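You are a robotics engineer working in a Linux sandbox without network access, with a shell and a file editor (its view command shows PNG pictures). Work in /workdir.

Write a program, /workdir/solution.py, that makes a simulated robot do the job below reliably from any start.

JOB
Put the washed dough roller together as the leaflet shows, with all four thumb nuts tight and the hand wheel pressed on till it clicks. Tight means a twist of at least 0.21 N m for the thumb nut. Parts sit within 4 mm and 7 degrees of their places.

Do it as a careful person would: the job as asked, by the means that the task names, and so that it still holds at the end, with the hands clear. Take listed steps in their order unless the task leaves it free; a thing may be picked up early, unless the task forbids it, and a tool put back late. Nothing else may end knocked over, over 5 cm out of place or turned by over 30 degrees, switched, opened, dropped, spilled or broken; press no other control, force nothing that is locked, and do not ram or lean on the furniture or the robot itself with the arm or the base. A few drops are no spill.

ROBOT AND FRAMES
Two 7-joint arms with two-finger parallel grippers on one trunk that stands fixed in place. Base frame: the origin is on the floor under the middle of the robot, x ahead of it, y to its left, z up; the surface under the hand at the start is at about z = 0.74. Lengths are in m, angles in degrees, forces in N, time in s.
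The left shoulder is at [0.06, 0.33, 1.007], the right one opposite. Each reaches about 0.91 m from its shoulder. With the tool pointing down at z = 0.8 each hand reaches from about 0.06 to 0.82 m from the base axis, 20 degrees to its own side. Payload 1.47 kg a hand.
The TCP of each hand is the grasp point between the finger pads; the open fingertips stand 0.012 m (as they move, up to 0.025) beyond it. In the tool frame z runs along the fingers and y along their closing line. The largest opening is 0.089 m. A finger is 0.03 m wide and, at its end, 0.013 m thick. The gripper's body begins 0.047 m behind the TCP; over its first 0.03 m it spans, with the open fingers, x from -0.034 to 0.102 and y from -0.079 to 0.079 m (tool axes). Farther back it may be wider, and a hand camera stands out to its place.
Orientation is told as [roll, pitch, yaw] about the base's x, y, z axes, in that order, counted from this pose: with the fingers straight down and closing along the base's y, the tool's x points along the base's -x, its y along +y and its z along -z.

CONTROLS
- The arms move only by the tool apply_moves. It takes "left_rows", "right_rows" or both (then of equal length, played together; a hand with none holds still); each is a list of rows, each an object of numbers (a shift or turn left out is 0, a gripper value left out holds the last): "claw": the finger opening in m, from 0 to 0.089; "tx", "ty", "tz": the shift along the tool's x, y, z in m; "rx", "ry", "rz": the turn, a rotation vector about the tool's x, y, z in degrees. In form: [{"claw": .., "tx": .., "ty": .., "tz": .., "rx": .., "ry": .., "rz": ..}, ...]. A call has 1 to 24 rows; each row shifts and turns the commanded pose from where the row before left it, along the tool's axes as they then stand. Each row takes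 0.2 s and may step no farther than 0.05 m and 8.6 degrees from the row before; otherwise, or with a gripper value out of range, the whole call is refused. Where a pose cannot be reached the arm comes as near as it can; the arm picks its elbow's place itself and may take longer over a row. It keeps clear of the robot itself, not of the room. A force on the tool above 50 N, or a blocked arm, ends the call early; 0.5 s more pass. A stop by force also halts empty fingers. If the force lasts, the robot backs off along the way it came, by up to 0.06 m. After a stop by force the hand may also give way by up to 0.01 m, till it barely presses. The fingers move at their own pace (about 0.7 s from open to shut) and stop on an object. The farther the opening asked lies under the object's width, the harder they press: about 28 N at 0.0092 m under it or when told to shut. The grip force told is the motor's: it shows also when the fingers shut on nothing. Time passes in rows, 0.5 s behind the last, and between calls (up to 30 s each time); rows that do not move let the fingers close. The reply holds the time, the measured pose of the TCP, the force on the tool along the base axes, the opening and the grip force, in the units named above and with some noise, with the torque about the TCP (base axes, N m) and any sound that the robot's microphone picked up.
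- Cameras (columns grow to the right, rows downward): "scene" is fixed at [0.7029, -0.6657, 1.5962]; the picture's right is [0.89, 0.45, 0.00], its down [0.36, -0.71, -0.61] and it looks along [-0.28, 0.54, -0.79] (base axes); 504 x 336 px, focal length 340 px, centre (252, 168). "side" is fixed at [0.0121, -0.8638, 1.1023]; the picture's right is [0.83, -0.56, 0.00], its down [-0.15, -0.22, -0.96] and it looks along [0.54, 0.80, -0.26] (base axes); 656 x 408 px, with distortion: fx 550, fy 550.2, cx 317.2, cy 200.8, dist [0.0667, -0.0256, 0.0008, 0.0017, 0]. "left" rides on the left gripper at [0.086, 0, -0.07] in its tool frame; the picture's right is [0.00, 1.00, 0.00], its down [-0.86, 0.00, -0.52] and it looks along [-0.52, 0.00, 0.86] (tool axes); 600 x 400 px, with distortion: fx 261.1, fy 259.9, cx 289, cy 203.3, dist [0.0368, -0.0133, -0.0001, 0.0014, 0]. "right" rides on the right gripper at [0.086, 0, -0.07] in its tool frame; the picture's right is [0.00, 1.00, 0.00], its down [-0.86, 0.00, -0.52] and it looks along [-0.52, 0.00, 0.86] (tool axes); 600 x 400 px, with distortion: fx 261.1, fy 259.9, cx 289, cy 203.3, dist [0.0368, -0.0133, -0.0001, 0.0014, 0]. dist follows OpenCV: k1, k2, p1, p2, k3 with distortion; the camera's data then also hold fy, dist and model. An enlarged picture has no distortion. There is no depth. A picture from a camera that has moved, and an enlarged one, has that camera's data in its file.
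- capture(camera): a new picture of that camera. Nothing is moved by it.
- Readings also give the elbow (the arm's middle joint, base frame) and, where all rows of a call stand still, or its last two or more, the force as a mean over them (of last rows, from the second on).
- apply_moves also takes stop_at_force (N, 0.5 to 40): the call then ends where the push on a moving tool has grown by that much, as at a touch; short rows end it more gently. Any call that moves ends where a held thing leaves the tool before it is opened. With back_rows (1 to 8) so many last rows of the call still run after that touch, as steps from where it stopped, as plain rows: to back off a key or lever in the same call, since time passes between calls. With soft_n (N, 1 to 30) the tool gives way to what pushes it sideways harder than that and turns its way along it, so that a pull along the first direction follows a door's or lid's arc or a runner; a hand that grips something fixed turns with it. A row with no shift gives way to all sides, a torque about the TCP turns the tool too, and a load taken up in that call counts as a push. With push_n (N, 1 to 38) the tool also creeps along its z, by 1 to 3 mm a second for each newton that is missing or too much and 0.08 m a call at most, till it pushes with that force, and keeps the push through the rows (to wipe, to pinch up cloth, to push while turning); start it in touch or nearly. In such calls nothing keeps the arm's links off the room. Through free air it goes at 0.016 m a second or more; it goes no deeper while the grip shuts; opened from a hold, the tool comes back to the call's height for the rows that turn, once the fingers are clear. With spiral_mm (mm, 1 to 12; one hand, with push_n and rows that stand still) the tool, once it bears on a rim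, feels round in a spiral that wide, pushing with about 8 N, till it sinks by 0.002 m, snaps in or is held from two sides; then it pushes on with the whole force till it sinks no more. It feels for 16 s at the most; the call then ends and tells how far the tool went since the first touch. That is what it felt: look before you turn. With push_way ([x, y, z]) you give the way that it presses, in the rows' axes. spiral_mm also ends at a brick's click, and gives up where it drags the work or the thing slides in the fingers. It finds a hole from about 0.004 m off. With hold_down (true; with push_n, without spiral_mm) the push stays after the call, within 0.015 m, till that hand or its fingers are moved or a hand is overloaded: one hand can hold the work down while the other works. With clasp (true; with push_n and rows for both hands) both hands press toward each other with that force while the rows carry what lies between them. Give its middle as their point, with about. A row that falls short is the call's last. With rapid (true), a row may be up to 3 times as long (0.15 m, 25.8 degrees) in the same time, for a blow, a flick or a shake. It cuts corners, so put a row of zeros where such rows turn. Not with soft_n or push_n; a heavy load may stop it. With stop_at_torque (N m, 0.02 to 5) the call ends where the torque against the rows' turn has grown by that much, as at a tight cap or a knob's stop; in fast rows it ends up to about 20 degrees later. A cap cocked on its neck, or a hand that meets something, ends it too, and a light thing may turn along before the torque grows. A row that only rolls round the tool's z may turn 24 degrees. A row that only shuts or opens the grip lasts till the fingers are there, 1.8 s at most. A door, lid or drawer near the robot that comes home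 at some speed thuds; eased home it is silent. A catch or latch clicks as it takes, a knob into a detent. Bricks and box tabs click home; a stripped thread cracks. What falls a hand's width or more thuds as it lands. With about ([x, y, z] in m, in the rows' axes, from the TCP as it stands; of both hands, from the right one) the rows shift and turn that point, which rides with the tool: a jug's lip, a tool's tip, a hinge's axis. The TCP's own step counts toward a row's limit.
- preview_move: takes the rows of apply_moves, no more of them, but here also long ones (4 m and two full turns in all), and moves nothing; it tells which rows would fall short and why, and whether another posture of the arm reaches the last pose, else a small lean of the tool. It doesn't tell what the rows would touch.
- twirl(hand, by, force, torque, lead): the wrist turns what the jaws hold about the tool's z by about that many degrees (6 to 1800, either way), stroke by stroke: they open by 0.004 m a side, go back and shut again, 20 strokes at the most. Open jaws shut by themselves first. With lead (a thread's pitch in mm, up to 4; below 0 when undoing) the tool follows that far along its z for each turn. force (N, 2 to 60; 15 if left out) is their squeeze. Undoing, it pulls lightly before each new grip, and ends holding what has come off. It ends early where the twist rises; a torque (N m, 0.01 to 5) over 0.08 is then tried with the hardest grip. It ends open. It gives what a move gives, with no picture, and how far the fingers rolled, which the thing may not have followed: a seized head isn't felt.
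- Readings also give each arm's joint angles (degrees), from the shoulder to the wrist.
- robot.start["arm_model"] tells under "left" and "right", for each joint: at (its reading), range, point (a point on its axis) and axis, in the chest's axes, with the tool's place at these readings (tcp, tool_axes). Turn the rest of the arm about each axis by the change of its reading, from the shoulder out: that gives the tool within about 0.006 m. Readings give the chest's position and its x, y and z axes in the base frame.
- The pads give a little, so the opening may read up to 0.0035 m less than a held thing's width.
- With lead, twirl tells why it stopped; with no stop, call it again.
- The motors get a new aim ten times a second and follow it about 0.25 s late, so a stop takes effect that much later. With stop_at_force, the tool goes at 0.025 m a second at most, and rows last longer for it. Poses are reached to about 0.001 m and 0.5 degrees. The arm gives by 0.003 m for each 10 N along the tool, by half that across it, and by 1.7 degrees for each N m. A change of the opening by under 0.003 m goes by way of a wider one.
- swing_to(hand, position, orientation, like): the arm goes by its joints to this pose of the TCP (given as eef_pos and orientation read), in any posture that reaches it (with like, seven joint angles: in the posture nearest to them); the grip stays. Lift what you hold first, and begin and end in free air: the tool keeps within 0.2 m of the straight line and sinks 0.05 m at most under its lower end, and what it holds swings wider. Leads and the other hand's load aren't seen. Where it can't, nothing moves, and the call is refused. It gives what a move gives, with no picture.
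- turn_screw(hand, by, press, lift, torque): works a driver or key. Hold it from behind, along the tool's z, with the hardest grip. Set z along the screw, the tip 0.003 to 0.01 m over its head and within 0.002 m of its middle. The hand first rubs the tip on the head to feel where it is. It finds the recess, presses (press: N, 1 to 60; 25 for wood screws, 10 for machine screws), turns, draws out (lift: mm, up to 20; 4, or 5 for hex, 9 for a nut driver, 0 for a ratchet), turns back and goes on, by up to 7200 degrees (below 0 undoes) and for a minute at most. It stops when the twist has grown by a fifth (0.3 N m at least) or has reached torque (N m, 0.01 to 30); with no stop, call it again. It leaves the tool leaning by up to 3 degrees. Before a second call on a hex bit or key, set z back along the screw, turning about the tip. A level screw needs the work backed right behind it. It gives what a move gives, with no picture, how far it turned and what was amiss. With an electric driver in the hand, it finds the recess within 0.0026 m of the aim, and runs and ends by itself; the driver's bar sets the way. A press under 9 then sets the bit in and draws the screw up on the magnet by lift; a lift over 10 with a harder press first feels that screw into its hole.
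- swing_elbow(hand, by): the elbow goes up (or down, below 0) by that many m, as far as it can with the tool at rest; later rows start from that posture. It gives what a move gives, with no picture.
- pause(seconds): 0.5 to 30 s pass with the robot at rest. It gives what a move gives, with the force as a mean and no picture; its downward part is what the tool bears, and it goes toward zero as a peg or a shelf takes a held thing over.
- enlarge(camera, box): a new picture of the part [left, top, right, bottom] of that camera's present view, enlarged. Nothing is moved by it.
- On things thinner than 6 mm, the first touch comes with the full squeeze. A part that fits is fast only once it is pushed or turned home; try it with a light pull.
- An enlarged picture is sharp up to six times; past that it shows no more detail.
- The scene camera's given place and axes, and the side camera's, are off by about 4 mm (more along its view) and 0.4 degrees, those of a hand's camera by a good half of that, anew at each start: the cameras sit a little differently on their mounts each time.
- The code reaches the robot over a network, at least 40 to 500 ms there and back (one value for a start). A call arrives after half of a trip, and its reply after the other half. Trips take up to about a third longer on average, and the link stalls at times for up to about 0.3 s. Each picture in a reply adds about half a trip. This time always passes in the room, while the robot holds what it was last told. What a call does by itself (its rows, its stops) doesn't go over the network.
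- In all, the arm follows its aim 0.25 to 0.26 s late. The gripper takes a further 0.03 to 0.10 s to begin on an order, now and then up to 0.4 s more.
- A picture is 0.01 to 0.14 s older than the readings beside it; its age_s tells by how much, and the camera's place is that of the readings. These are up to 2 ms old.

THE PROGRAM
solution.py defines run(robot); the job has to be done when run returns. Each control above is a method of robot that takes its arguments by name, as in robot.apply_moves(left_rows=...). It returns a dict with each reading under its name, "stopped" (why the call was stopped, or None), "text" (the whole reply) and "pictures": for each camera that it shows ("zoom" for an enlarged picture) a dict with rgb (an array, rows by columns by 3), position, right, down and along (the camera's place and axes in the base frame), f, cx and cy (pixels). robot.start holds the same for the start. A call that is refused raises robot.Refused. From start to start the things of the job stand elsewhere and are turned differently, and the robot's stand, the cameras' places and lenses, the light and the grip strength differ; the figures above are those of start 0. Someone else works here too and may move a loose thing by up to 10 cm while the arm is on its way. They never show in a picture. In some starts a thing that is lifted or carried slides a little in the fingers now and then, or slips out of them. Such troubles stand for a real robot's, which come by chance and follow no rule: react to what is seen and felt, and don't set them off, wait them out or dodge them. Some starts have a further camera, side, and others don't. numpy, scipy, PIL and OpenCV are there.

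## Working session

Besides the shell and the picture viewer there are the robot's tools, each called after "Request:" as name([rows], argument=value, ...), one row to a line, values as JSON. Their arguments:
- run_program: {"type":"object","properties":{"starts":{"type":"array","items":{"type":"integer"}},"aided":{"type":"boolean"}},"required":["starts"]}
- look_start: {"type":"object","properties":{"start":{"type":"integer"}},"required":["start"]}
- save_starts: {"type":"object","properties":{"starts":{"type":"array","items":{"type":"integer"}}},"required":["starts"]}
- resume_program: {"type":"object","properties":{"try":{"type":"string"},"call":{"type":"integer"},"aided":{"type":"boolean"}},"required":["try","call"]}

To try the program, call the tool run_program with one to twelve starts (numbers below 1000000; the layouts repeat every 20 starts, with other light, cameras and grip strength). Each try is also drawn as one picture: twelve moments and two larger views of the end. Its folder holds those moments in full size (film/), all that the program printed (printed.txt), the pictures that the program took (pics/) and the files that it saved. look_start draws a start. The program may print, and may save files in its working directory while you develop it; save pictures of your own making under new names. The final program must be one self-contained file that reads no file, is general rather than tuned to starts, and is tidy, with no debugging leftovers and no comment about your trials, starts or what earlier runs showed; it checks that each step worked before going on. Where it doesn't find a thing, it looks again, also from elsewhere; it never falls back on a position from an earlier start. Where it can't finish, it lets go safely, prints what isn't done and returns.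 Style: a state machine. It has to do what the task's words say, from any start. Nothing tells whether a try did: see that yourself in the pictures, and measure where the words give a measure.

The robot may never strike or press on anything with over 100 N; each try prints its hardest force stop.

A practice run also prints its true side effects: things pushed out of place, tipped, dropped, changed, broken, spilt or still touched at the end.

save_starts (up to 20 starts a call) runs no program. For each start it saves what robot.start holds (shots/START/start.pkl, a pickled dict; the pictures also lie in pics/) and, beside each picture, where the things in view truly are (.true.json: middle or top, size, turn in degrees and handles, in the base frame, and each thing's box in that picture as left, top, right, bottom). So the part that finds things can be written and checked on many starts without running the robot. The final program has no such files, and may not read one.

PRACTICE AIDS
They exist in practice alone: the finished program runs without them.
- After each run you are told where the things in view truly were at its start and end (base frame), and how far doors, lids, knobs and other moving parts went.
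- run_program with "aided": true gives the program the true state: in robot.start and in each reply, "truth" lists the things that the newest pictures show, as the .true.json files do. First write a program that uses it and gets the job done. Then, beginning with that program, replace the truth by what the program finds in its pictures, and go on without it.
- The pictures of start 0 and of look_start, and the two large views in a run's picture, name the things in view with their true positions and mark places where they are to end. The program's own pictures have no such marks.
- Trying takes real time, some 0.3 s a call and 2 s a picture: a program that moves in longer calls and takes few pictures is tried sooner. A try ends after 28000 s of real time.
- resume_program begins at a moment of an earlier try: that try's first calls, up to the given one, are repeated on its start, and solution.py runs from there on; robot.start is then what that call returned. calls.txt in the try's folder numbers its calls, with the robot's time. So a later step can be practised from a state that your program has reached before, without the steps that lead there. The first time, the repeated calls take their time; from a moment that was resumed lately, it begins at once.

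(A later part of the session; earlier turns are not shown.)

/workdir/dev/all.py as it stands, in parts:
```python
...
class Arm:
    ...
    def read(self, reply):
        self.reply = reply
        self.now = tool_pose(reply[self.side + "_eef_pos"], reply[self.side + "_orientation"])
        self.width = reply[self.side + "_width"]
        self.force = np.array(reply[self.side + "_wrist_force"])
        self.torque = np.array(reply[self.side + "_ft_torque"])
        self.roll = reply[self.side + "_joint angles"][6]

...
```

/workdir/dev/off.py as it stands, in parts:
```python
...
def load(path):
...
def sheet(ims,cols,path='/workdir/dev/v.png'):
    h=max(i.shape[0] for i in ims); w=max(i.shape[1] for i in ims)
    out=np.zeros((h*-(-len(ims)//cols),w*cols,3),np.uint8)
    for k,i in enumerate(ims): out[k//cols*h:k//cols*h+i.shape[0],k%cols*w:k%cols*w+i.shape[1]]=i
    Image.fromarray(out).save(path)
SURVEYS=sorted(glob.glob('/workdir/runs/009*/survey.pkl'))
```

```bash
cd /workdir; cat src/32_fit.py src/34_find.py src/40_plan.py
```

```text
# ------------------------------------------------------------------ fitting shapes to the edges in pictures

def sample(image, pixels):
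    return cv2.remap(image, pixels.astype(np.float32), None, cv2.INTER_LINEAR, borderMode=cv2.BORDER_REPLICATE)


def in_sight(eye, points, blockers):
    """Which of the points no blocker, a (shape, pose), hides from the eye."""
    result = np.ones(len(points), bool)
    ways = points - eye
    lengths = np.linalg.norm(ways, axis=1)
    for shape, at in blockers:
        middle = carry(at, shape.middle) - eye
        along = np.clip(ways @ middle / lengths, 0, lengths)
        near = result & (middle @ middle - 2 * along * (ways @ middle) / lengths + along ** 2 < shape.half @ shape.half)
        if near.any():
            into = inverse(at)
            result[near] = shape.entry(carry(into, eye), carry(into, points[near])) > 1 - 0.0012 / lengths[near]
    return result


class Marks:
    """Points on the edges of a posed shape that a view shows, and the picture's edges found across each."""

    def __init__(self, view, shape, at, blockers, reach, most=260):
        eye = view.eye
        chosen = shape.outline(carry(inverse(at), eye[:3, 3]))
        seen = carry(inverse(eye) @ at, shape.points[chosen])
        chosen = chosen[(seen[:, 2] > 0.02) & view.inside(view.pixels(seen), 6)]
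        chosen = chosen[::1 + len(chosen) // most]
        chosen = chosen[in_sight(eye[:3, 3], carry(at, shape.points[chosen]), [view.hand, (shape, at), *blockers])]
        self.view, self.count = view, len(chosen)
        if self.count < 8:
            return
        points = carry(at, shape.points[chosen])
        seen = carry(inverse(eye), points)
        self.pixels = view.pixels(seen)
        step = view.project(points + 1e-4 * shape.tangents[chosen] @ at[:3, :3].T) - self.pixels
        self.scale = view.focal[0] / np.median(seen[:, 2])
        self.weights = np.minimum(np.linalg.norm(step, axis=1) * 1.5e4 / self.scale, 1)
        self.normals = unit(step) @ [[0, 1], [-1, 0]]
        pull = np.c_[self.normals, -(self.normals * seen[:, :2]).sum(1) / seen[:, 2]] * view.focal[0] / seen[:, 2:]
        self.mount_rates = -np.c_[pull, np.cross(seen, pull)]
        pull = pull @ eye[:3, :3].T
        self.rates = np.c_[pull, np.cross(points - at[:3, 3], pull)]
        self.noise = np.hypot(0.35, 0.00025 * self.scale)
        self.half = int(np.clip(reach * self.scale, 3, 90)) + 2
        self.read_across(shape.colours[chosen])

    def read_across(self, colours):
        view, steps = self.view, np.arange(-self.half, self.half + 1)
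        places = self.pixels[:, None] + steps[:, None] * self.normals[:, None]
        by_x, by_y = (sample(slope, places) for slope in view.slopes)
        x, y = self.normals.T[:, :, None, None]
        across = np.linalg.norm(by_x * x + by_y * y, axis=2)
        strength = np.maximum(across - 0.8 * np.linalg.norm(by_y * x - by_x * y, axis=2) - 0.008, 0)
        evidence = strength / (strength + 0.035)
        for colour in set(colours) & {*HUES, BLACK}:
            rows = colours == colour
            evidence[rows] *= 0.3 + 0.7 * ndimage.maximum_filter1d(sample(view.likeness(colour), places[rows]), 5)
        before, here, after = across[:, :-2], across[:, 1:-1], across[:, 2:]
        self.peaks = evidence[:, 1:-1] * ((here >= before) & (here > after))
        self.places = steps[1:-1] + np.clip(0.5 * (before - after) / np.minimum(before - 2 * here + after, -1e-6), -1, 1)

    def match(self, expected, blur):
        """For each mark, the likeliest edge near where it is expected: its place, and how much it counts."""
        width = np.hypot(self.noise * 1.6, blur * self.scale)
        likely = self.peaks * np.exp(-0.5 * ((self.places - expected[:, None]) / width) ** 2)
        best = np.arange(self.count), likely.argmax(1)
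        return self.places[best], likely[best] * self.weights

    def scores(self, twists, blur):
        """How well the edges would be met after each of the twists."""
        width = np.hypot(0.8, blur * self.scale)
        offsets = np.arange(-int(2.5 * width), int(2.5 * width) + 1)
        spread = ndimage.grey_dilation(np.log(self.peaks + 1e-4), structure=-0.5 * (offsets[None] / width) ** 2)
        table = np.exp(spread)
        table = (table - 0.7 * table.mean(1, keepdims=True)) * self.weights[:, None]
        rows = np.arange(self.count)[::1 + self.count // 90]
        columns = (twists @ self.rates[rows].T + self.half - 0.5).astype(int).clip(0, table.shape[1] - 1)
        return table[rows, columns].mean(1) * self.count


def marks_in(views, shape, at, blockers, reach):
    found = [Marks(view, shape, at, blockers, reach) for view in views]
    return [marks for marks in found if marks.count >= 8]


def freedom(shifts, degrees, axes=np.eye(3)):
    """How far a pose may be off along and about each of the axes, as a map from unit noise to twists."""
    return np.kron(np.eye(2), axes) * np.r_[np.ones(3) * shifts, np.radians(np.ones(3) * degrees)]


@dataclass
class Fit:
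    """A pose, and the share of the shape's edges that the pictures show there."""
    at: np.ndarray
    support: float = 0.0
    count: int = 0


def search(marks, loose, reach):
    """The twist, within the freedom, that meets the most edges."""
    chance, best = np.random.default_rng(0), np.zeros((1, 6))
    for share, draws in ((1.0, 1200), (0.35, 60), (0.15, 60)):
        twists = np.repeat(best, draws, axis=0)
        twists = np.vstack([best, twists + share * chance.uniform(-1.3, 1.3, twists.shape) @ loose.T])
        scores = sum(each.scores(twists, 0.17 * reach * share ** 0.5) for each in marks)
        best = twists[np.argsort(-scores)[:8]]
    return best[0]


def fit(shape, start, views, blockers, loose, wide=True):
    """Fits a shape to the views, from a start that is off by about the freedom `loose` at most."""
    at = start
    if wide:
        reach = np.linalg.norm(loose[:3], 2) + np.linalg.norm(loose[3:], 2) * np.linalg.norm(shape.half) * 0.6
        marks = marks_in(views, shape, at, blockers, 1.6 * reach)
        at = nudge(at, search(marks, loose, reach)) if marks else at
    for blurs in ((0.0012, 0.001, 0.0008, 0.0006), (0.0005, 0.0003, 0.0)):
        marks = marks_in(views, shape, at, blockers, 0.003)
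        if not marks:
            return Fit(start)
        gone, change = np.linalg.pinv(loose) @ twist_between(start, at), np.zeros(6)
        for blur in blurs:
            normal, pulls = np.eye(6), -gone
            for each in marks:
                rates = each.rates @ loose
                places, weights = each.match(rates @ change, blur)
                weighted = rates.T * weights / (2 * each.noise ** 2)
                normal, pulls = normal + weighted @ rates, pulls + weighted @ places
            change = np.linalg.solve(normal, pulls)
        at = nudge(at, loose @ change)
    met = sum(each.match(each.rates @ loose @ change, 0)[1].sum() for each in marks)
    return Fit(at, met / sum(each.weights.sum() for each in marks), sum(each.count for each in marks))


def calibrate(things, views, blurs):
    """Adjusts the camera mounts together with the poses of things, which have a shape, a pose and a freedom."""
    cameras = list(dict.fromkeys(view.camera for view in views))
    mount_loose = freedom(0.003, 0.3)
    size = 6 * (len(cameras) + len(things))
    for blur in blurs:
        normal, pulls = np.eye(size), np.zeros(size)
        for k, camera in enumerate(cameras):
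            pulls[6 * k:6 * k + 6] = -np.linalg.solve(mount_loose, twist_between(np.eye(4), inverse(CAMERA_MOUNT) @ camera.mount))
        for k, thing in enumerate(things, len(cameras)):
            blockers = [(other.shape, other.at) for other in things if other is not thing]
            for marks in marks_in(views, thing.shape, thing.at, blockers, 0.001 + 2.5 * blur):
                index = np.r_[6 * cameras.index(marks.view.camera) + np.arange(6), 6 * k + np.arange(6)]
                rates = np.c_[marks.mount_rates @ mount_loose, marks.rates @ thing.loose]
                places, weights = marks.match(np.zeros(marks.count), blur)
                weighted = rates.T * weights / (2 * marks.noise ** 2)
                normal[np.ix_(index, index)] += weighted @ rates
                pulls[index] += weighted @ places
        changes = np.linalg.solve(normal, pulls).reshape(-1, 6)
        for camera, change in zip(cameras, changes):
            camera.mount = camera.mount @ nudge(np.eye(4), mount_loose @ change)
        for thing, change in zip(things, changes[len(cameras):]):
            thing.at = nudge(thing.at, thing.loose @ change)


# ------------------------------------------------------------------ finding parts

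class Chart:
    """A grid over a stretch of the table, onto which the views are laid at a chosen height."""

    def __init__(self, views, low, high, cell, known=()):
        self.views, self.low, self.cell = views, np.array(low), cell
        self.size = tuple(((np.array(high) - low) / cell).astype(int).tolist())
        self.masks = []
        for view in views:
            mask = view.free.copy()
            for shape, at in known:
                mask &= ~view.covered(shape.solids, at, 1)
            self.masks.append(mask.astype(np.float32))

    def places(self, cells):
        return self.low + np.asarray(cells) * self.cell

    def cells(self, places):
        return (np.asarray(places)[..., :2] - self.low) / self.cell

    def blend(self, height, image_of, then=lambda laid: laid):
        """The mean over the views of image_of(view), laid onto the grid; and the weight behind it."""
        total, weight = 0, 1e-3
        x, y = np.meshgrid(*(self.low[k] + np.arange(self.size[k], dtype=np.float32) * self.cell for k in (0, 1)))
        for view, mask in zip(self.views, self.masks):
            eye = view.eye
            plane = np.array([[self.cell, 0, self.low[0]], [0, self.cell, self.low[1]], [0, 0, height]])
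            warp = view.matrix @ eye[:3, :3].T @ (plane - np.outer(eye[:3, 3], Z))
            flags = cv2.INTER_LINEAR | cv2.WARP_INVERSE_MAP
            slant = np.hypot(x - eye[0, 3], y - eye[1, 3]) / (eye[2, 3] - height)
            share = (cv2.warpPerspective(mask, warp, self.size, flags=flags) * ramp(slant, 1.5, 0.4)).astype(np.float32)
            laid = cv2.warpPerspective(image_of(view), warp, self.size, flags=flags, borderMode=cv2.BORDER_REPLICATE)
            total, weight = total + np.atleast_3d(then(laid)) * share[..., None], weight + share
        return (total / np.maximum(weight, 0.25)[..., None]).squeeze(), weight

    def colour(self, colour, height):
        return self.blend(height, lambda view: view.likeness(colour))[0]

    def edges(self, height):
        """The edges at that height, as the cosine and sine of twice their direction, times their strength."""
        def directions(shade):
            by_x, by_y = (cv2.Scharr(shade, -1, dx, 1 - dx, scale=1 / 32) for dx in (1, 0))
            xx, xy, yy = (cv2.transform(product, np.ones((1, 3))) for product in (by_x ** 2, by_x * by_y, by_y ** 2))
            return np.dstack([yy - xx, -2 * xy]) / (xx + yy + 0.06 ** 2)[..., None]
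        return cv2.GaussianBlur(self.blend(height, lambda view: view.shade, directions)[0], (0, 0), 0.8)

    def peaks(self, scores, apart_m, count, least):
        tops = np.argwhere((scores == ndimage.maximum_filter(scores, int(2 * apart_m / self.cell) + 1)) & (scores > least))
        return tops[np.argsort(-scores[tuple(tops.T)])[:count]]


def filtered(image, kernel):
    return cv2.filter2D(image, -1, kernel.astype(np.float32), borderType=cv2.BORDER_CONSTANT)


def standing(shape, turned_so, ground):
    """The pose, over the origin, in which the shape rests on the ground."""
    return moved(turned_so, (ground - carry(turned_so, shape.corners)[:, 2].min()) * Z)


def outline_guesses(chart, shape, resting, yaws, count):
    """Poses where the shape's outline from above meets edges and has the right colour inside."""
    colour = shape.solids[0].colour
    chosen = shape.outline(carry(inverse(resting), carry(resting, shape.middle) + Z))
    points, tangents = carry(resting, shape.points[chosen]), shape.tangents[chosen] @ resting[:3, :3].T
    level = np.abs(tangents[:, 2]) < 0.7
    heights = points[level, 2]
    height = heights[np.argmax((np.abs(heights - heights[:, None]) < 0.003).sum(1))]
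    chosen = level & (np.abs(points[:, 2] - height) < 0.008)
    points, angles = points[chosen], 2 * np.arctan2(tangents[chosen, 1], tangents[chosen, 0])
    faces = [carry(resting, solid.corners) for solid in shape.solids if solid.colour == colour]
    faces = [face for face in faces if face[:, 2].max() > height - 0.008]
    edges, tint = chart.edges(height), chart.colour(colour, height)
    half = int(np.linalg.norm(points[:, :2], axis=1).max() / chart.cell) + 2
    scores = []
    for yaw in yaws:
        kernels, spin = np.zeros((3, 2 * half + 1, 2 * half + 1), np.float32), turn(Z, yaw)
        column, row = (carry(spin, points)[:, :2] / chart.cell + half).round().astype(int).T
        for kernel, wave in zip(kernels, (np.cos, np.sin)):
            np.add.at(kernel, (row, column), wave(angles + 2 * np.radians(yaw)) / len(points))
        for face in faces:
            corners = (carry(spin, face)[:, :2] / chart.cell + half).round().astype(np.int32)
            cv2.fillConvexPoly(kernels[2], cv2.convexHull(corners), 1)
        met = filtered(edges[..., 0], kernels[0]) + filtered(edges[..., 1], kernels[1])
        scores.append(met * filtered(tint, kernels[2] / kernels[2].sum()))
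    best = np.argmax(scores, 0)
    return [shift(*chart.places((column, row))) @ turn(Z, yaws[best[row, column]]) @ resting
            for row, column in chart.peaks(np.max(scores, 0), 0.02, count, 0.07)]


def spot_guesses(chart, colour, radius, heights, count):
    """The middles of patches of the colour that are about that large."""
    half = int(2 * radius / chart.cell)
    distance = np.hypot(*np.mgrid[-half:half + 1, -half:half + 1]) * chart.cell / radius
    inner, outer = distance < 0.8, (distance > 1.4) & (distance < 2)
    scores = [filtered(chart.colour(colour, height), inner / inner.sum() - outer / outer.sum()) for height in heights]
    best, top = np.argmax(scores, 0), np.max(scores, 0)
    return [(np.r_[chart.places((column, row)), heights[best[row, column]]], top[row, column])
            for row, column in chart.peaks(top, 1.2 * radius, count, 0.22)]


# ------------------------------------------------------------------ grips

@dataclass
class Grip:
    """The tool's pose on a part, the width between the pads, and how little this grip is liked."""
    at: np.ndarray
    width: float
    cost: float


def pinch(middle, across, width, depths, tilts, cost=0.0, toward=-Z):
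    """Grips that close along `across` with the fingertips some depth past `middle`."""
    grips = []
    for (rank, depth), tilt, side in itertools.product(enumerate(depths), tilts, SIGNS):
        along = rotation(across * np.radians(tilt)) @ toward
        axes = np.array([np.cross(side * across, along), side * across, along]).T
        at = pose(np.array(middle) + (depth - fingertip(width)) * along, axes)
        grips.append(Grip(at, width, cost + 0.6 * rank + abs(tilt) / 40))
    return grips


def turns(axis, step):
    return [turn(axis, degrees) for degrees in range(0, 360, step)]


def products(first, second):
    return [one @ other for one in first for other in second]


SLIGHT, STEEP = (-20, -10, 0, 10, 20), (-60, -45, -30, -20, -10, 0, 10, 20, 30, 45, 60)
HALF_TURN, FLIPS = turns(Z, 180), products(turns(Z, 180), turns(X, 180))
SYMMETRIES = {
    "side frame": HALF_TURN, "steel roller": turns(X, 15), "wooden roller": products(HALF_TURN, turns(X, 15)),
    "gap block": FLIPS, "top block": FLIPS, "feed table": HALF_TURN, "top bar": FLIPS,
    "thumb nut": turns(Z, 15), "hand wheel": turns(X, 15), "base": HALF_TURN,
}
ROLLER_GRIPS = [grip for x in (0, -0.012, 0.012, -0.024, 0.024)
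                for grip in pinch((x, 0, 0), Y, 0.040, (0.014, 0.009), SLIGHT, cost=abs(x) * 50)]
GRIPS = {
    "side frame": pinch((0, 0.025, 0.095), X, 0.020, (0.010, 0.002), STEEP),
    "steel roller": ROLLER_GRIPS, "wooden roller": ROLLER_GRIPS,
    "gap block": pinch((0, 0, 0), X, 0.028, (0.004, 0.0, -0.003), STEEP),
    "top block": pinch((0, 0, 0), X, 0.028, (0.004, 0.0, -0.002), STEEP),
    "feed table": [grip for y in (-0.014, 0.014, -0.019, 0.019)
                   for grip in pinch((0.063, y, 0.018), X, 0.006, (0.005, 0.002), STEEP, cost=abs(y) * 50)],
    "top bar": pinch((0, 0, 0), X, 0.020, (0.003, 0.001), STEEP),
    "thumb nut": pinch((0, 0, 0.0095), Y, 0.030, (0.006, 0.004), (0,)),
    "hand wheel": pinch((0.001, 0, 0), Y, 0.052, (0.010, 0.005), STEEP),
}
```

```bash
cd /workdir; cat dev/off.py dev/t_cal.py dev/t_find.py dev/t_z.py dev/collect.py
```

```text
"""offline helpers: load a survey, draw overlays"""
import pickle,time,glob,sys,types
exec(compile(''.join(open(f).read() for f in sorted(glob.glob('/workdir/src/[0-9]*.py'))),'/workdir/dev/all.py','exec'))
open('/workdir/dev/all.py','w').write(''.join(open(f).read() for f in sorted(glob.glob('/workdir/src/[0-9]*.py'))))
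from PIL import Image
np.set_printoptions(suppress=True,precision=2,linewidth=170)
def load(path):
    d=pickle.load(open(path,'rb'))
    rb=types.SimpleNamespace(start=d['start'])
    arms={h:Arm(rb,h) for h in HANDS}; views=[]; truth={}
    for h,p,rd,tr in d['views']:
        arms[h].read(rd); views.append(View(arms[h].camera,p))
        for t in tr or []: truth[(t['name'],tuple(t['centre']))]=t
    for t in d['start'].get('truth',[]): truth[(t['name'],tuple(t['centre']))]=t
    return arms,views,list(truth.values())
def true_pose(t):
    k=t['name'].replace('roller base','base'); c=np.array(t['centre']); yaw=t['yaw']
    if 'roller' in k or k=='hand wheel': yaw=-90+((yaw+90)%180-90)
    if k=='top bar': yaw+=180
    T=turn(Z,yaw); return k,moved(T,c-T[:3,:3]@SHAPES[k].middle)
def overlay(v,items,scale=1):
    im=cv2.resize(v.rgb,None,fx=scale,fy=scale,interpolation=cv2.INTER_CUBIC)
    for sh,T in items:
        m=Marks(v,sh,T,[o for o in items if o[1] is not T],.002,most=2000)
        if m.count>=8:
            pl,w=m.match(np.zeros(m.count),0)
            for u,ww in zip((m.pixels+.5)*scale-.5,w/np.maximum(m.weights,.01)): cv2.circle(im,(int(u[0]*16),int(u[1]*16)),14,(0,255,255) if ww>.3 else (255,0,255),-1,cv2.LINE_AA,4)
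    return im
def sheet(ims,cols,path='/workdir/dev/v.png'):
    h=max(i.shape[0] for i in ims); w=max(i.shape[1] for i in ims)
    out=np.zeros((h*-(-len(ims)//cols),w*cols,3),np.uint8)
    for k,i in enumerate(ims): out[k//cols*h:k//cols*h+i.shape[0],k%cols*w:k%cols*w+i.shape[1]]=i
    Image.fromarray(out).save(path)
SURVEYS=sorted(glob.glob('/workdir/runs/009*/survey.pkl'))
exec(open('/workdir/dev/off.py').read())
stats={}
for path in SURVEYS:
    arms,views,truth=load(path)
    things=[]
    for t in truth:
        if t['tilt'] in(0,90):
            k,T=true_pose(t); things.append(types.SimpleNamespace(kind=k,shape=SHAPES[k],at=T,true=T,loose=freedom((.003,.003,.00005),(0,0,2))))
    t0=time.time(); base=[t for t in things if t.kind=='base']
    calibrate(base,views,(.004,.003,.002,.0015,.001,.0005))
    m=lambda:[np.r_[(inverse(CAMERA_MOUNT)@a.camera.mount)[:3,3]*1000,np.degrees(rotation_vector((inverse(CAMERA_MOUNT)@a.camera.mount)[:3,:3]))] for a in arms.values()]
    print(path[-22:-11],'base only',*m(),round(time.time()-t0,1))
    calibrate(things,views,(.001,.0005,.0003,0)); print('   all',*m(),round(time.time()-t0,1),'cast',[a.camera.cast for a in arms.values()])
    e=np.array([(t.at-t.true)[:2,3]*1000 for t in things]); print('   err mean',e.mean(0),'std',e.std(0),'max',abs(e).max())
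    out=[]
    for t in things:
        bl=[(o.shape,o.at) for o in things if o is not t]
        f=fit(t.shape,t.at,views,bl,freedom(.002,2),wide=False); out.append(f'{t.kind[:7]} {f.support:.2f} dz{(f.at-t.at)[2,3]*1000:.1f}')
        for v in views:
            for s in t.shape.solids:
                p=carry(t.at,s.middle[None]+[[0,0,s.half[2]],[.3*s.half[0],0,s.half[2]]]); ok=in_sight(v.eye[:3,3],p,bl+[v.hand])&v.inside(v.project(p),8)
                if s.half[:2].min()<.007: continue
                for u in v.project(p)[ok].round().astype(int):
                    c=v.rgb[u[1],u[0]].astype(float); stats.setdefault((t.kind,s.colour),[]).append([*(chroma_of(np.log(c+10))-v.camera.cast),c.max()/np.percentile(v.rgb.max(2)[v.free],75),v.likeness(s.colour)[u[1],u[0]]])
    print('  ',', '.join(out))
for k,s in stats.items():
    s=np.array(s); q=lambda x:np.percentile(x,[3,50,97]); print(k,len(s),'a',q(s[:,0]),'b',q(s[:,1]),'hue',q(np.degrees(np.arctan2(s[:,1],s[:,0]))).round(),'sat',q(np.hypot(s[:,0],s[:,1])),'light',q(s[:,2]),'lik',q(s[:,3]))
sheet([overlay(v,[(t.shape,t.at) for t in things])*np.where(v.free,1,0).astype(np.uint8)[...,None]+np.where(v.free,0,1).astype(np.uint8)[...,None]*(v.rgb//2+100) for v in views[:9]],3)
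exec(open('/workdir/dev/off.py').read())
COUNT={'side frame':2,'steel roller':1,'wooden roller':1,'feed table':2,'top bar':2}
for path in SURVEYS[int(sys.argv[1]):int(sys.argv[2])]:
    arms,views,truth=load(path); tp=[true_pose(t) for t in truth]
    def err(k,T):
        c=[(np.linalg.norm(carry(T,SHAPES[k].middle)-carry(U,SHAPES[k].middle)),U) for n,U in tp if n==k]
        if not c: return 'none'
        d,U=min(c,key=lambda x:x[0]); return f'{d*1000:.1f}mm/{(heading(T)-heading(U)+90)%180-90:.0f}'
    t0=time.time()
    ch=Chart(views,(.18,-.35),(.8,.45),.004)
    sh=SHAPES['base']; g=outline_guesses(ch,sh,standing(sh,np.eye(4),TABLE),range(0,180,6),1)[0]
    base=types.SimpleNamespace(shape=sh,at=g,loose=freedom((.005,.005,.00005),(0,0,3))); e0=err('base',g)
    base.at=fit(sh,g,views,[],base.loose).at
    calibrate([base],views,(.003,.002,.0015,.001,.0005)); print(path[-22:-11],'base',e0,err('base',base.at),round(time.time()-t0,1))
    known=[(sh,base.at)]; by=base.at[1,3]
    for k,n in COUNT.items():
        t0=time.time(); sh=SHAPES[k]
        ch=Chart(views,(.16,by-.62),(.88,by+.62),.003,known)
        gs=outline_guesses(ch,sh,standing(sh,np.eye(4),.753 if k=='top bar' else .747),range(0,360 if k=='steel roller' else 180,6),n+3); t1=time.time()
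        fs=[fit(sh,g,views,known,freedom((.005,.005,.008),(0 if 'roller' in k else 1,3,3),g[:3,:3])) for g in gs]
        print('  ',k,[f'{err(k,g)}>{err(k,f.at)} {f.support:.2f}' for g,f in zip(gs,fs)],round(t1-t0,1),round(time.time()-t1,1))
        known+=[(sh,f.at) for f in sorted(fs,key=lambda f:-f.support)[:n]]
    ch=Chart(views,(.16,by-.62),(.88,by+.62),.002,known)
    for k,col,r,h,n in (('hand wheel',BLACK,.022,.78,1),('gap block',YELLOW,.014,.768,2),('top block',BLUE,.013,.765,2),('thumb nut',BLACK,.015,.756,4)):
        t0=time.time(); gs=spot_guesses(ch,col,r,[h],n+3)
        print('  ',k,[f'{err(k,pose(p-SHAPES[k].middle*(1,1,1))).split("/")[0]} {s:.2f}' for p,s in gs],round(time.time()-t0,1))
exec(open('/workdir/dev/off.py').read())
S=pickle.load(open('runs/007_start0/shots.pkl','rb'))
rb=types.SimpleNamespace(start=pickle.load(open('shots/0/start.pkl','rb')))
arms={h:Arm(rb,h) for h in HANDS}; views={}
objs,mount,pix=pickle.load(open('dev/dims_state.pkl','rb'))
for k,c in S.items():
    if c['cam']=='side': continue
    arms[c['cam']].read(c['readings']); views[k]=View(arms[c['cam']].camera,c)
for h in HANDS: arms[h].camera.mount=CAMERA_MOUNT@mount[h]
print({k:(tuple(v.size),round(v.focal[0])) for k,v in views.items()})
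items=[(SHAPES[n],T) for n,T in objs]; ims=[]
for n,T in objs:
    if 'block' in n or 'nut' in n or 'wheel' in n:
        vs=sorted([v for v in views.values() if v.inside(v.project(T[:3,3]),30)],key=lambda v:-v.focal[0]/np.linalg.norm(v.eye[:3,3]-T[:3,3]))[:3]
        for v in vs:
            u=v.project(T[:3,3]); ppm=v.focal[0]/np.linalg.norm(v.eye[:3,3]-T[:3,3]); sc=5500/ppm*1.0
            im=overlay(v,[(SHAPES[n],T)],sc); c=(u*sc).astype(int); im=np.pad(im,((200,200),(200,200),(0,0)))[c[1]+50:c[1]+350,c[0]+50:c[0]+350].copy()
            cv2.putText(im,f'{ppm/1000:.1f}px/mm {fit(SHAPES[n],T,[v],[],freedom(.001,1),False).support:.2f}',(3,14),0,.5,(255,255,255)); ims.append(im)
sheet(ims,6)
for path in SURVEYS[:10]:
    arms,views,truth=load(path); v=views[0]
    ch=chroma_of(np.log(cv2.blur(v.rgb.astype(np.float32),(3,3))+10))-v.camera.cast; hue=np.degrees(np.arctan2(ch[...,1],ch[...,0])); sat=np.hypot(ch[...,0],ch[...,1]); m=(sat>.15)&(abs(hue+60)<25)&v.free&(v.rgb.max(2)>80)
    print(np.percentile(hue[m],[5,50,95]),np.percentile(sat[m],[5,25,50,75,85]))
import pickle
class View:
    def __init__(s,cam,p): s.p=p
def run(robot):
    arms={h:Arm(robot,h) for h in HANDS}
    base=np.array([t for t in robot.start['truth'] if t['name']=='roller base'][0]['centre']) if isinstance(robot.start['truth'],list) else np.array([t for t in robot.start['truth']['things'] if t['name']=='roller base'][0]['centre'])
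    base[2]=.74
    park={h:upright_tool((.26,np.clip(base[1]+arms[h].sign*.38,-.5,.52),1.08),100*arms[h].sign) for h in HANDS}
    out={'start':robot.start,'views':[]}
    arms['right'].move(park['right'])
    for h in HANDS:
        a=arms[h]; s=a.sign
        for p,yaw,tilt in [((.5,base[1]+s*.32,.74),90,-10),((.52,base[1]+s*.28,.74),190,-10),((.5,base[1],.74),270,0),(base,150,5),(base+(.08,0,0),30,15)]:
            g=a.pulled_in(looking_at(np.array(p),s*yaw,.40,tilt))
            if not a.reaches(g): print('unreachable',h,yaw,round(a.slack(g),3),round(a.roll_for(g)))
            st=a.move(g)
            d,an=apart(a.now,g)
            if st or d>.004: print(h,p,yaw,st,round(d,4),round(an,1),'roll',a.roll,round(a.roll_for(g)),'slack',round(a.slack(g),3))
            r=robot.capture(camera=h)
            out['views'].append((h,r['pictures'][h],{k:v for k,v in a.reply.items() if k!='pictures'},r.get('truth')))
        if h=='left': a.move(park[h])
    pickle.dump(out,open('survey.pkl','wb'))
```

```bash
cd /workdir; cat dev/proto_lib.py dev/p2.py dev/p3.py dev/p4.py dev/calib_try.py
```

```text
import pickle
class View:
    def __init__(s,cam,p): s.p=p
def P(x,y,z,yaw): return shift(x,y,z)@turn(Z,yaw)
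BASE=P(.379,-.058,.74,94.6)
def grip(place,yaw,tilt=0): return upright_tool(place,yaw)@turn(Y,tilt)
def say(a,tag):
    r=a.reply
    print(f"{tag}: t={r['time_s']} pos={np.round(a.now[:3,3],4)} F={a.force} T={a.torque} w={a.width} ff={r[a.side+'_finger_force']} stop={(r['stopped'] or '')[:75]} |",[l for l in r['text'].split('\n') if 'sound' in l.lower() or 'heard' in l.lower()])
def high(T,z=1.0): return moved(T,(0,0,z-T[2,3]))
def pick(a,T,width,z=1.0,open_by=.02):
    assert a.reaches(T),(a.slack(T),a.roll_for(T))
    a.move(a.pulled_in(high(a.now,max(z,a.now[2,3]))),a.pulled_in(high(T,z)),moved(T,(0,0,.05)),claw=min(.089,width+open_by))
    a.settle(moved(T,(0,0,.05)))
    a.move(T,step=.01,stop_at_force=6); a.settle(T); say(a,'at pick')
    a.fingers(0); say(a,'closed')
    a.move(moved(a.now,(0,0,.03)),step=.015,rest=4); say(a,'lifted')
    a.move(a.pulled_in(high(T,z)))
def place(a,T,above,width,z=1.0,open_by=.012,over=.003,force=8):
    assert a.reaches(T),(a.slack(T),a.roll_for(T))
    pre=moved(T,(0,0,above))
    a.move(a.pulled_in(high(T,z)),pre); a.settle(pre); say(a,'above')
    a.robot.capture(camera=a.side)
    a.move(moved(T,(0,0,-over)),step=.01,stop_at_force=force); say(a,'down'); print('   off',np.round(1000*(a.now[:3,3]-T[:3,3]),1))
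    a.robot.capture(camera='side')
    a.fingers(width+open_by); say(a,'opened')
    a.move(moved(a.now,(0,0,.06)),stop_at_force=8); say(a,'up')
    a.move(a.pulled_in(high(T,z)))
def park(a): a.move(a.pulled_in(high(a.now,1.06)),upright_tool((.26,-.058+a.sign*.38,1.08),100*a.sign))
def best(a,opts): return min([o for o in opts if a.reaches(o)] or opts,key=lambda o:abs(a.roll_for(o)))
def tr(a,name,near):
    ts=[t for t in a.reply['truth'] if t['name']==name]
    if not ts: return None
    t=min(ts,key=lambda t:np.linalg.norm(np.array(t['centre'])-near))
    return t['centre'],t['yaw'],t['tilt']
def stance(arm,kind,at,grip,others,ground,openings=(.016,.010,.006)):
    """best (cost, tool, opening, clearance)"""
    opts=[]
    for sym in SYMMETRIES[kind]:
        tool=at@sym@grip.at
        if tool[2,2]>-.45 or not arm.reaches(tool): continue
        lean=np.degrees(np.arccos(-tool[2,2]))
        opts.append((lean/40+(abs(arm.roll_for(tool))/145)**4+max(0,.05-arm.slack(tool))*30,tool))
    best=(np.inf,None,0,0)
    for cost,tool in sorted(opts,key=lambda o:o[0]):
        if cost>=best[0]: break
        for k,extra in enumerate(openings):
            g=gripper_shape(round(1000*(grip.width+extra)))
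            c=min(clearance(g,tool,others,.006),(carry(tool,g.corners)[:,2].min()-ground)*3)
            total=cost+.4*k+(max(0,.006-c)/.003)**2
            if c>.0005 and total<best[0]: best=(total,tool,grip.width+extra,c)
            if c>=.006: break
    return best
def plan(arms,kind,at,goal,others,ground):
    best=(np.inf,)
    for grip in sorted(GRIPS[kind],key=lambda g:g.cost):
        for arm in arms:
            if grip.cost>=best[0]: return best
            b=stance(arm,kind,goal,grip,others,.74,(.008,.005))
            if grip.cost+b[0]>=best[0]: continue
            a=stance(arm,kind,at,grip,others,ground)
            if grip.cost+a[0]+b[0]<best[0]: best=(grip.cost+a[0]+b[0],arm,grip,a,b)
    return best
B=BASE@turn(Z,180)
JOB=[('side frame',P(.56,-.31,.749,-90),B@shift(-.085,0,.012),.158),('side frame',P(.56,-.24,.749,-90),B@shift(.085,0,.012),.158),
('steel roller',P(.3805,.2595,.769,-90),B@shift(0,0,.052),.11),
('gap block',P(.4692,-.3747,.765,-102.6),B@shift(-.085,0,.076),.085),('gap block',P(.518,-.172,.756,53),B@shift(.085,0,.076),.085),
('feed table',P(.5369,.2883,.749,-99.1),B@shift(0,-.054,.064),.11),('feed table',P(.7344,.276,.74,73.3),B@shift(0,.054,.064),.11),
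('wooden roller',P(.4556,.2598,.769,-90),B@shift(0,0,.100),.06),
('top block',P(.4242,-.2959,.762,26.7),B@shift(-.085,0,.121),.04),('top block',P(.732,-.353,.753,-149),B@shift(.085,0,.121),.04),
('top bar',P(.615,.185,.761,0),B@shift(-.085,0,.140),.035),('top bar',P(.615,.335,.761,0),B@shift(.085,0,.140),.035),
('thumb nut',P(.5752,-.1172,.74,0),B@shift(-.085,.036,.145),.025),('thumb nut',P(.6903,-.2938,.74,0),B@shift(.085,.036,.145),.025),
('hand wheel',P(.5607,-.4045,.775,-90),B@shift(.118,0,.052),.0)]
JOB=[(k,a,g if k=='feed table' else moved(g,(0,0,.002)),h) for k,a,g,h in JOB]
def plan_step(arms,i):
    kind,at,goal,above=JOB[i]
    others=[(SHAPES['base'],B)]+[(SHAPES[j[0]],j[2] if k<i else j[1]) for k,j in enumerate(JOB) if k!=i]
    r=plan(arms,kind,at,goal,others,min(.749,carry(at,SHAPES[kind].corners)[:,2].min()))
    if len(r)==1: print(kind,'NO PLAN'); return None
    c,arm,g,a,b=r
    print('###',i,kind,arm.side,'cost %.2f'%c,'tcp',g.at[:3,3].round(4),'z',g.at[:3,2].round(2),'x',g.at[:3,0].round(2),'pick %.2f open %.3f clr %.4f'%(a[0],a[2],a[3]),'place %.2f open %.3f clr %.4f'%(b[0],b[2],b[3]))
    return arm,g,a,b
def do(robot,arms,i):
    kind,at,goal,above=JOB[i]
    a,g,pk,pl=plan_step(arms,i)
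    o=[x for x in arms if x is not a][0]
    if abs(o.now[0,3]-.26)>.02: park(o)
    z=1.04 if 'frame' in kind else .99
    T=pk[1]
    a.move(a.pulled_in(high(a.now,max(z,a.now[2,3]))),a.pulled_in(high(T,z)),moved(T,(0,0,.04)),claw=pk[2])
    a.move(T,step=.01,stop_at_force=6); a.settle(T,.001); say(a,'at pick')
    a.fingers(0); say(a,'closed')
    held=inverse(a.now)@T@inverse(g.at)
    a.move(moved(a.now,(0,0,.03)),step=.015,rest=4); say(a,'lifted'); print('   weight',a.reply.get(a.side+'_mean force'),tr(a,kind,at[:3,3]))
    T=pl[1]; pre=moved(T,(0,0,above))
    a.move(a.pulled_in(high(a.now,z)),a.pulled_in(high(T,z)),pre); a.settle(pre); say(a,'above'); print('   ',tr(a,kind,pre[:3,3]))
    robot.capture(camera=a.side)
    a.move(moved(T,(0,0,-.003)),step=.01,stop_at_force=5); say(a,'down'); print('   off',np.round(1000*(a.now[:3,3]-T[:3,3]),1),tr(a,kind,goal[:3,3]))
    robot.capture(camera=a.side)
    if kind=='thumb nut':
        for k in range(3):
            a.read(robot.twirl(hand=a.side,by=1800,force=15,torque=.3,lead=1.25)); say(a,'twirl'); print(a.reply['text'][-600:],tr(a,kind,goal[:3,3]))
            if a.now[2,3]<T[2,3]+.001: break
    else: a.fingers(pl[2]); say(a,'opened')
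    a.move(moved(a.now,(0,0,.05)),stop_at_force=8); say(a,'up'); print('   end',tr(a,kind,goal[:3,3]),goal[:3,3].round(4))
def run(robot):
    robot.start={**pickle.load(open('/workdir/shots/0/start.pkl','rb')),**{k:v for k,v in robot.start.items() if k!='pictures'}}
    arms=[Arm(robot,h) for h in HANDS]
    for i in STEPS: do(robot,arms,i)
def brief(r): return ' / '.join(l for l in r['text'].split('\n') if not l.startswith(('left_','right_','chest','time_s')))
def run(robot):
    robot.start={**pickle.load(open('/workdir/shots/0/start.pkl','rb')),**{k:v for k,v in robot.start.items() if k!='pictures'}}
    arms=[Arm(robot,h) for h in HANDS]; a=arms[1]
    goal=JOB[12][2]
    T=moved(a.now,(0,0,.9135-a.now[2,3])); a.move(T)
    a.read(robot.twirl(hand='right',by=400,force=15,torque=.3,lead=1.25)); say(a,'twirl'); print(brief(a.reply),tr(a,'thumb nut',goal[:3,3]))
    a.move(moved(a.now,(0,0,.05)))
    i=13
    kind,at,goal,above=JOB[i]
    a,g,pk,pl=plan_step(arms,i); z=.97
    T=pk[1]
    a.move(a.pulled_in(high(T,z)),moved(T,(0,0,.04)),claw=pk[2])
    a.move(T,step=.01); a.settle(T,.001); a.fingers(0)
    T=pl[1]; T=upright_tool(T[:3,3],a.bearing(T)+180+130); pre=moved(T,(0,0,above))
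    a.move(high(a.now,z),high(T,z),pre); a.settle(pre); say(a,'above'); print(a.roll)
    a.move(T,step=.01,stop_at_force=4); say(a,'down'); print(a.roll,tr(a,kind,goal[:3,3]))
    for k in range(11):
        a.play([{'claw':.026}]+[{'rz':24,'tz':.00125*24/360}]*11,stop_at_torque=.12); say(a,'turn'); print('   ',a.roll,tr(a,kind,goal[:3,3]),brief(a.reply))
        if a.reply['stopped']: break
        try: a.play([{'claw':.037}]+[{'rz':-66}]*4,rapid=True)
        except robot.Refused as e:
            if k==0: print(e)
            a.play([{'claw':.037}]+[{'rz':-24}]*11)
        print('   back',a.reply['time_s'],a.roll,a.now[:3,3])
    a.fingers(0)
    for k in range(14):
        a.play([{'rz':3},{'tx':0},{'tx':0}]); print(k,a.roll,a.torque,a.force,tr(a,kind,goal[:3,3]))
        if abs(a.torque[2])>.36: break
    a.fingers(.04); say(a,'open'); print(tr(a,kind,goal[:3,3]))
    a.move(moved(a.now,(0,0,.05)))
    i=14
    kind,at,goal,above=JOB[i]
    a,g,pk,pl=plan_step(arms,i)
    T=pk[1]
    a.move(high(T,z),moved(T,(0,0,.05)),claw=pk[2]); robot.capture(camera='right')
    a.move(T,step=.01,stop_at_force=6); a.settle(T,.001); say(a,'at pick'); a.fingers(0); say(a,'closed')
    ax=B[:3,0]; T=pl[1]; pre=moved(T,.03*ax)
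    a.move(high(a.now,z),high(pre,z),pre); a.settle(pre); say(a,'before'); print(tr(a,kind,goal[:3,3]),tr(a,'steel roller',goal[:3,3]))
    robot.capture(camera='right'); robot.capture(camera='side')
    for k in range(14):
        a.move(moved(pre,-(.010+.003*k)*ax),step=.003); print(k,round((a.now[:3,3]-T[:3,3])@ax*1000,1),a.force,a.torque,tr(a,kind,goal[:3,3]),tr(a,'steel roller',goal[:3,3]),tr(a,'roller base',goal[:3,3]),brief(a.reply))
        if np.linalg.norm(a.force)>25 or 'click' in a.reply['text']: break
    robot.capture(camera='right'); robot.capture(camera='side')
import pickle, numpy as np, cv2, sys, time
from scipy.spatial.transform import Rotation as Rot
from scipy.optimize import least_squares
R0=np.diag([-1.,1,-1])
def rpy(r,p,y): return Rot.from_euler('xyz',[r,p,y],degrees=True).as_matrix()@R0
S=pickle.load(open('runs/007_start0/shots.pkl','rb'))
def camR(c):
    R=np.array([c['right'],c['down'],c['along']]).T; U,_,V=np.linalg.svd(R); return U@V
def norm(c,uv):
    K=np.array([[c['f'],0,c['cx']],[0,c.get('fy',c['f']),c['cy']],[0,0,1]])
    return cv2.undistortPoints(np.array(uv,float).reshape(-1,1,2)+OFF,K,np.array(c.get('dist',np.zeros(5)),float)).reshape(-1,2)
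for h,pre,n in(('left','L',8),('right','R',6)):
    V=[S[f'{pre}{i}'] for i in range(n)]
    for c in V[:3]:
        Rt=rpy(*c['readings'][h+'_orientation']); 
        print(np.round(Rt.T@(c['position']-c['readings'][h+'_eef_pos']),4), np.round(Rot.from_matrix(Rt.T@camR(c)).as_euler('zyx',degrees=True),2))
    sift=cv2.SIFT_create(contrastThreshold=0.012,enable_precise_upscale=True)
    F=[sift.detectAndCompute(cv2.cvtColor(c['rgb'],cv2.COLOR_RGB2GRAY),None) for c in V]
    print([len(f[0]) for f in F])
    for OFF in (0.0,0.5):
        M=[]
        for i in range(n):
            for j in range(i):
                m=[a for a,b in cv2.BFMatcher().knnMatch(F[i][1],F[j][1],k=2) if a.distance<0.8*b.distance]
                a=norm(V[i],[F[i][0][x.queryIdx].pt for x in m]); b=norm(V[j],[F[j][0][x.trainIdx].pt for x in m])
                M+=[(i,j,*p,1,*q,1) for p,q in zip(a,b)]
        M=np.array(M); I=M[:,0].astype(int); J=M[:,1].astype(int)
        Rs=np.array([camR(c) for c in V]); Ps=np.array([c['position'] for c in V])
        def res(x,full=False):
            R=Rs@Rot.from_rotvec(x[3:]).as_matrix(); P=Ps+Rs@x[:3]
            a=np.einsum('nij,nj->ni',R[I],M[:,2:5]); b=np.einsum('nij,nj->ni',R[J],M[:,5:8]); t=P[J]-P[I]
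            nrm=np.cross(a,b); e=np.einsum('ni,ni->n',t,nrm)
            la=np.einsum('nji,nj->ni',R[I],np.cross(b,t))[:,:2]; lb=np.einsum('nji,nj->ni',R[J],np.cross(t,a))[:,:2]
            r=261*e/np.sqrt((la**2).sum(1)+(lb**2).sum(1))
            if full:
                s=np.einsum('ni,ni->n',np.cross(t,b),nrm)/(nrm**2).sum(1); return r,P[I]+a*s[:,None]
            return r
        r,X=res(np.zeros(6),True); ok=(abs(r)<6)&(X[:,2]>0.7)&(X[:,2]<1.05)
        M,I,J=M[ok],I[ok],J[ok]
        x=np.zeros(6)
        for sc in (2,0.7,0.3):
            o=least_squares(res,x,loss='cauchy',f_scale=sc,x_scale=0.001); x=o.x
        r,X=res(x,True); inl=abs(r)<0.7
        cov=np.linalg.inv(o.jac.T@o.jac)*0.25**2
        print(h,OFF,len(r),inl.sum(),'med',np.median(abs(r)).round(3),'mm',(x[:3]*1000).round(2),'deg',np.degrees(x[3:]).round(3),'sd',(np.sqrt(np.diag(cov))*1000).round(2))
        z=X[inl,2]; print('  z hist',np.histogram(z,np.arange(0.734,0.756,0.001))[0])
```

View /workdir/start0/pics/000_scene.png

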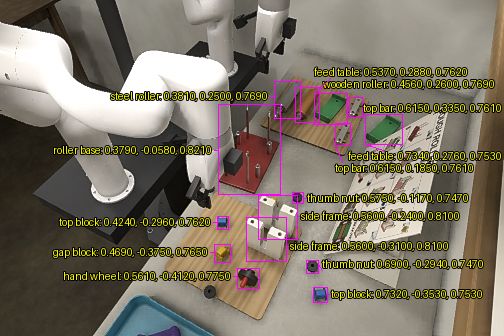

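```bash
cd /workdir; cat > dev/t_show.py <<'E'
exec(open('/workdir/dev/off.py').read())
arms,views,truth=load(SURVEYS[int(sys.argv[1])])
sheet([v.rgb for v in views]+[a.camera.first.rgb for a in arms.values()],3)
for t in truth: print(t)
E
python dev/t_show.py 0; cat shots/3/pics/*scene.true.json | head -50
```

```text
{'name': 'roller base', 'centre': [0.576, -0.01, 0.821], 'size': [0.22, 0.14, 0.162], 'yaw': -91.0, 'tilt': 0, 'foot_top_z': [0.74, 0.902]}
{'name': 'steel roller', 'centre': [0.482, 0.302, 0.769], 'size': [0.04, 0.04, 0.215], 'yaw': -175.0, 'tilt': 90, 'foot_top_z': [0.748, 0.79]}
{'name': 'wooden roller', 'centre': [0.556, 0.319, 0.769], 'size': [0.04, 0.04, 0.194], 'yaw': -175.0, 'tilt': 90, 'foot_top_z': [0.748, 0.79]}
{'name': 'side frame', 'centre': [0.66, -0.19, 0.81], 'size': [0.02, 0.096, 0.123], 'yaw': -90.0, 'tilt': 0, 'foot_top_z': [0.749, 0.872]}
{'name': 'gap block', 'centre': [0.77, -0.053, 0.756], 'size': [0.028, 0.028, 0.032], 'yaw': -115.0, 'tilt': 0, 'foot_top_z': [0.74, 0.772]}
{'name': 'top block', 'centre': [0.671, -0.417, 0.762], 'size': [0.028, 0.028, 0.026], 'yaw': 76.0, 'tilt': 0, 'foot_top_z': [0.749, 0.775]}
{'name': 'top bar', 'centre': [0.708, 0.407, 0.761], 'size': [0.02, 0.096, 0.01], 'yaw': -175.0, 'tilt': 0, 'foot_top_z': [0.756, 0.766]}
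{'name': 'feed table', 'centre': [0.606, 0.474, 0.762], 'size': [0.132, 0.058, 0.026], 'yaw': -177.0, 'tilt': 0, 'foot_top_z': [0.749, 0.775]}
{'name': 'side frame', 'centre': [0.66, -0.26, 0.81], 'size': [0.02, 0.096, 0.123], 'yaw': -90.0, 'tilt': 0, 'foot_top_z': [0.749, 0.872]}
{'name': 'gap block', 'centre': [0.572, -0.46, 0.754], 'size': [0.028, 0.028, 0.032], 'yaw': 111.0, 'tilt': 90, 'foot_top_z': [0.74, 0.768]}
{'name': 'top block', 'centre': [0.563, -0.188, 0.762], 'size': [0.028, 0.028, 0.026], 'yaw': -55.0, 'tilt': 0, 'foot_top_z': [0.749, 0.775]}
{'name': 'top bar', 'centre': [0.721, 0.258, 0.761], 'size': [0.02, 0.096, 0.01], 'yaw': -175.0, 'tilt': 0, 'foot_top_z': [0.756, 0.766]}
{'name': 'feed table', 'centre': [0.642, 0.245, 0.762], 'size': [0.132, 0.058, 0.026], 'yaw': -85.0, 'tilt': 0, 'foot_top_z': [0.749, 0.775]}
{'name': 'hand wheel', 'centre': [0.661, -0.362, 0.775], 'size': [0.052, 0.052, 0.052], 'yaw': 178.0, 'tilt': 90, 'foot_top_z': [0.748, 0.801]}
{'name': 'thumb nut', 'centre': [0.441, -0.197, 0.749], 'size': [0.03, 0.03, 0.015], 'yaw': -155.0, 'tilt': 15, 'foot_top_z': [0.737, 0.761]}
{'name': 'thumb nut', 'centre': [0.471, -0.394, 0.756], 'size': [0.03, 0.03, 0.015], 'yaw': -104.0, 'tilt': 0, 'foot_top_z': [0.749, 0.764]}
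{"time_s": 0.0, "things": [{"name": "roller base", "centre": [0.473, -0.01, 0.821], "size": [0.22, 0.14, 0.162], "yaw": 166.0, "tilt": 0, "foot_top_z": [0.74, 0.902], "box": [191, 117, 282, 195]}, {"name": "steel roller", "centre": [0.381, 0.25, 0.769], "size": [0.04, 0.04, 0.215], "yaw": -180.0, "tilt": 90, "foot_top_z": [0.748, 0.79], "box": [158, 112, 185, 147]}, {"name": "wooden roller", "centre": [0.456, 0.26, 0.769], "size": [0.04, 0.04, 0.194], "yaw": -180.0, "tilt": 90, "foot_top_z": [0.748, 0.79], "box": [181, 107, 208, 139]}, {"name": "side frame", "centre": [0.56, -0.24, 0.81], "size": [0.02, 0.096, 0.123], "yaw": -90.0, "tilt": 0, "foot_top_z": [0.749, 0.872], "box": [291, 163, 337, 223]}, {"name": "gap block", "centre": [0.426, -0.218, 0.765], "size": [0.028, 0.028, 0.032], "yaw": -179.0, "tilt": 0, "foot_top_z": [0.749, 0.781], "box": [246, 211, 263, 231]}, {"name": "top block", "centre": [0.645, -0.351, 0.755], "size": [0.028, 0.028, 0.026], "yaw": 24.0, "tilt": 14, "foot_top_z": [0.739, 0.771], "box": [363, 223, 382, 240]}, {"name": "top bar", "centre": [0.615, 0.335, 0.761], "size": [0.02, 0.096, 0.01], "yaw": -180.0, "tilt": 0, "foot_top_z": [0.756, 0.766], "box": [223, 97, 240, 112]}, {"name": "feed table", "centre": [0.535, 0.341, 0.762], "size": [0.132, 0.058, 0.026], "yaw": -90.0, "tilt": 0, "foot_top_z": [0.749, 0.775], "box": [194, 96, 224, 122]}, {"name": "side frame", "centre": [0.56, -0.31, 0.81], "size": [0.02, 0.096, 0.123], "yaw": -90.0, "tilt": 0, "foot_top_z": [0.749, 0.872], "box": [307, 181, 358, 244]}, {"name": "gap block", "centre": [0.328, -0.299, 0.756], "size": [0.028, 0.028, 0.032], "yaw": 126.0, "tilt": 0, "foot_top_z": [0.74, 0.772], "box": [219, 254, 238, 277]}, {"name": "top block", "centre": [0.367, -0.145, 0.753], "size": [0.028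, 0.028, 0.026], "yaw": -102.0, "tilt": 0, "foot_top_z": [0.74, 0.766], "box": [210, 205, 225, 221]}, {"name": "top bar", "centre": [0.615, 0.185, 0.761], "size": [0.02, 0.096, 0.01], "yaw": -180.0, "tilt": 0, "foot_top_z": [0.756, 0.766], "box": [241, 115, 260, 133]}, {"name": "feed table", "centre": [0.535, 0.179, 0.762], "size": [0.132, 0.058, 0.026], "yaw": -90.0, "tilt": 0, "foot_top_z": [0.749, 0.775], "box": [211, 115, 246, 146]}, {"name": "hand wheel", "centre": [0.561, -0.412, 0.775], "size": [0.052, 0.052, 0.052], "yaw": 178.0, "tilt": 90, "foot_top_z": [0.748, 0.801], "box": [345, 243, 373, 267]}, {"name": "thumb nut", "centre": [0.445, -0.449, 0.756], "size": [0.03, 0.03, 0.015], "yaw": -44.0, "tilt": 0, "foot_top_z": [0.749, 0.764], "box": [313, 291, 330, 309]}, {"name": "thumb nut", "centre": [0.556, -0.165, 0.747], "size": [0.03, 0.03, 0.015], "yaw": -27.0, "tilt": 0, "foot_top_z": [0.74, 0.755], "box": [286, 190, 293, 201]}]}
```

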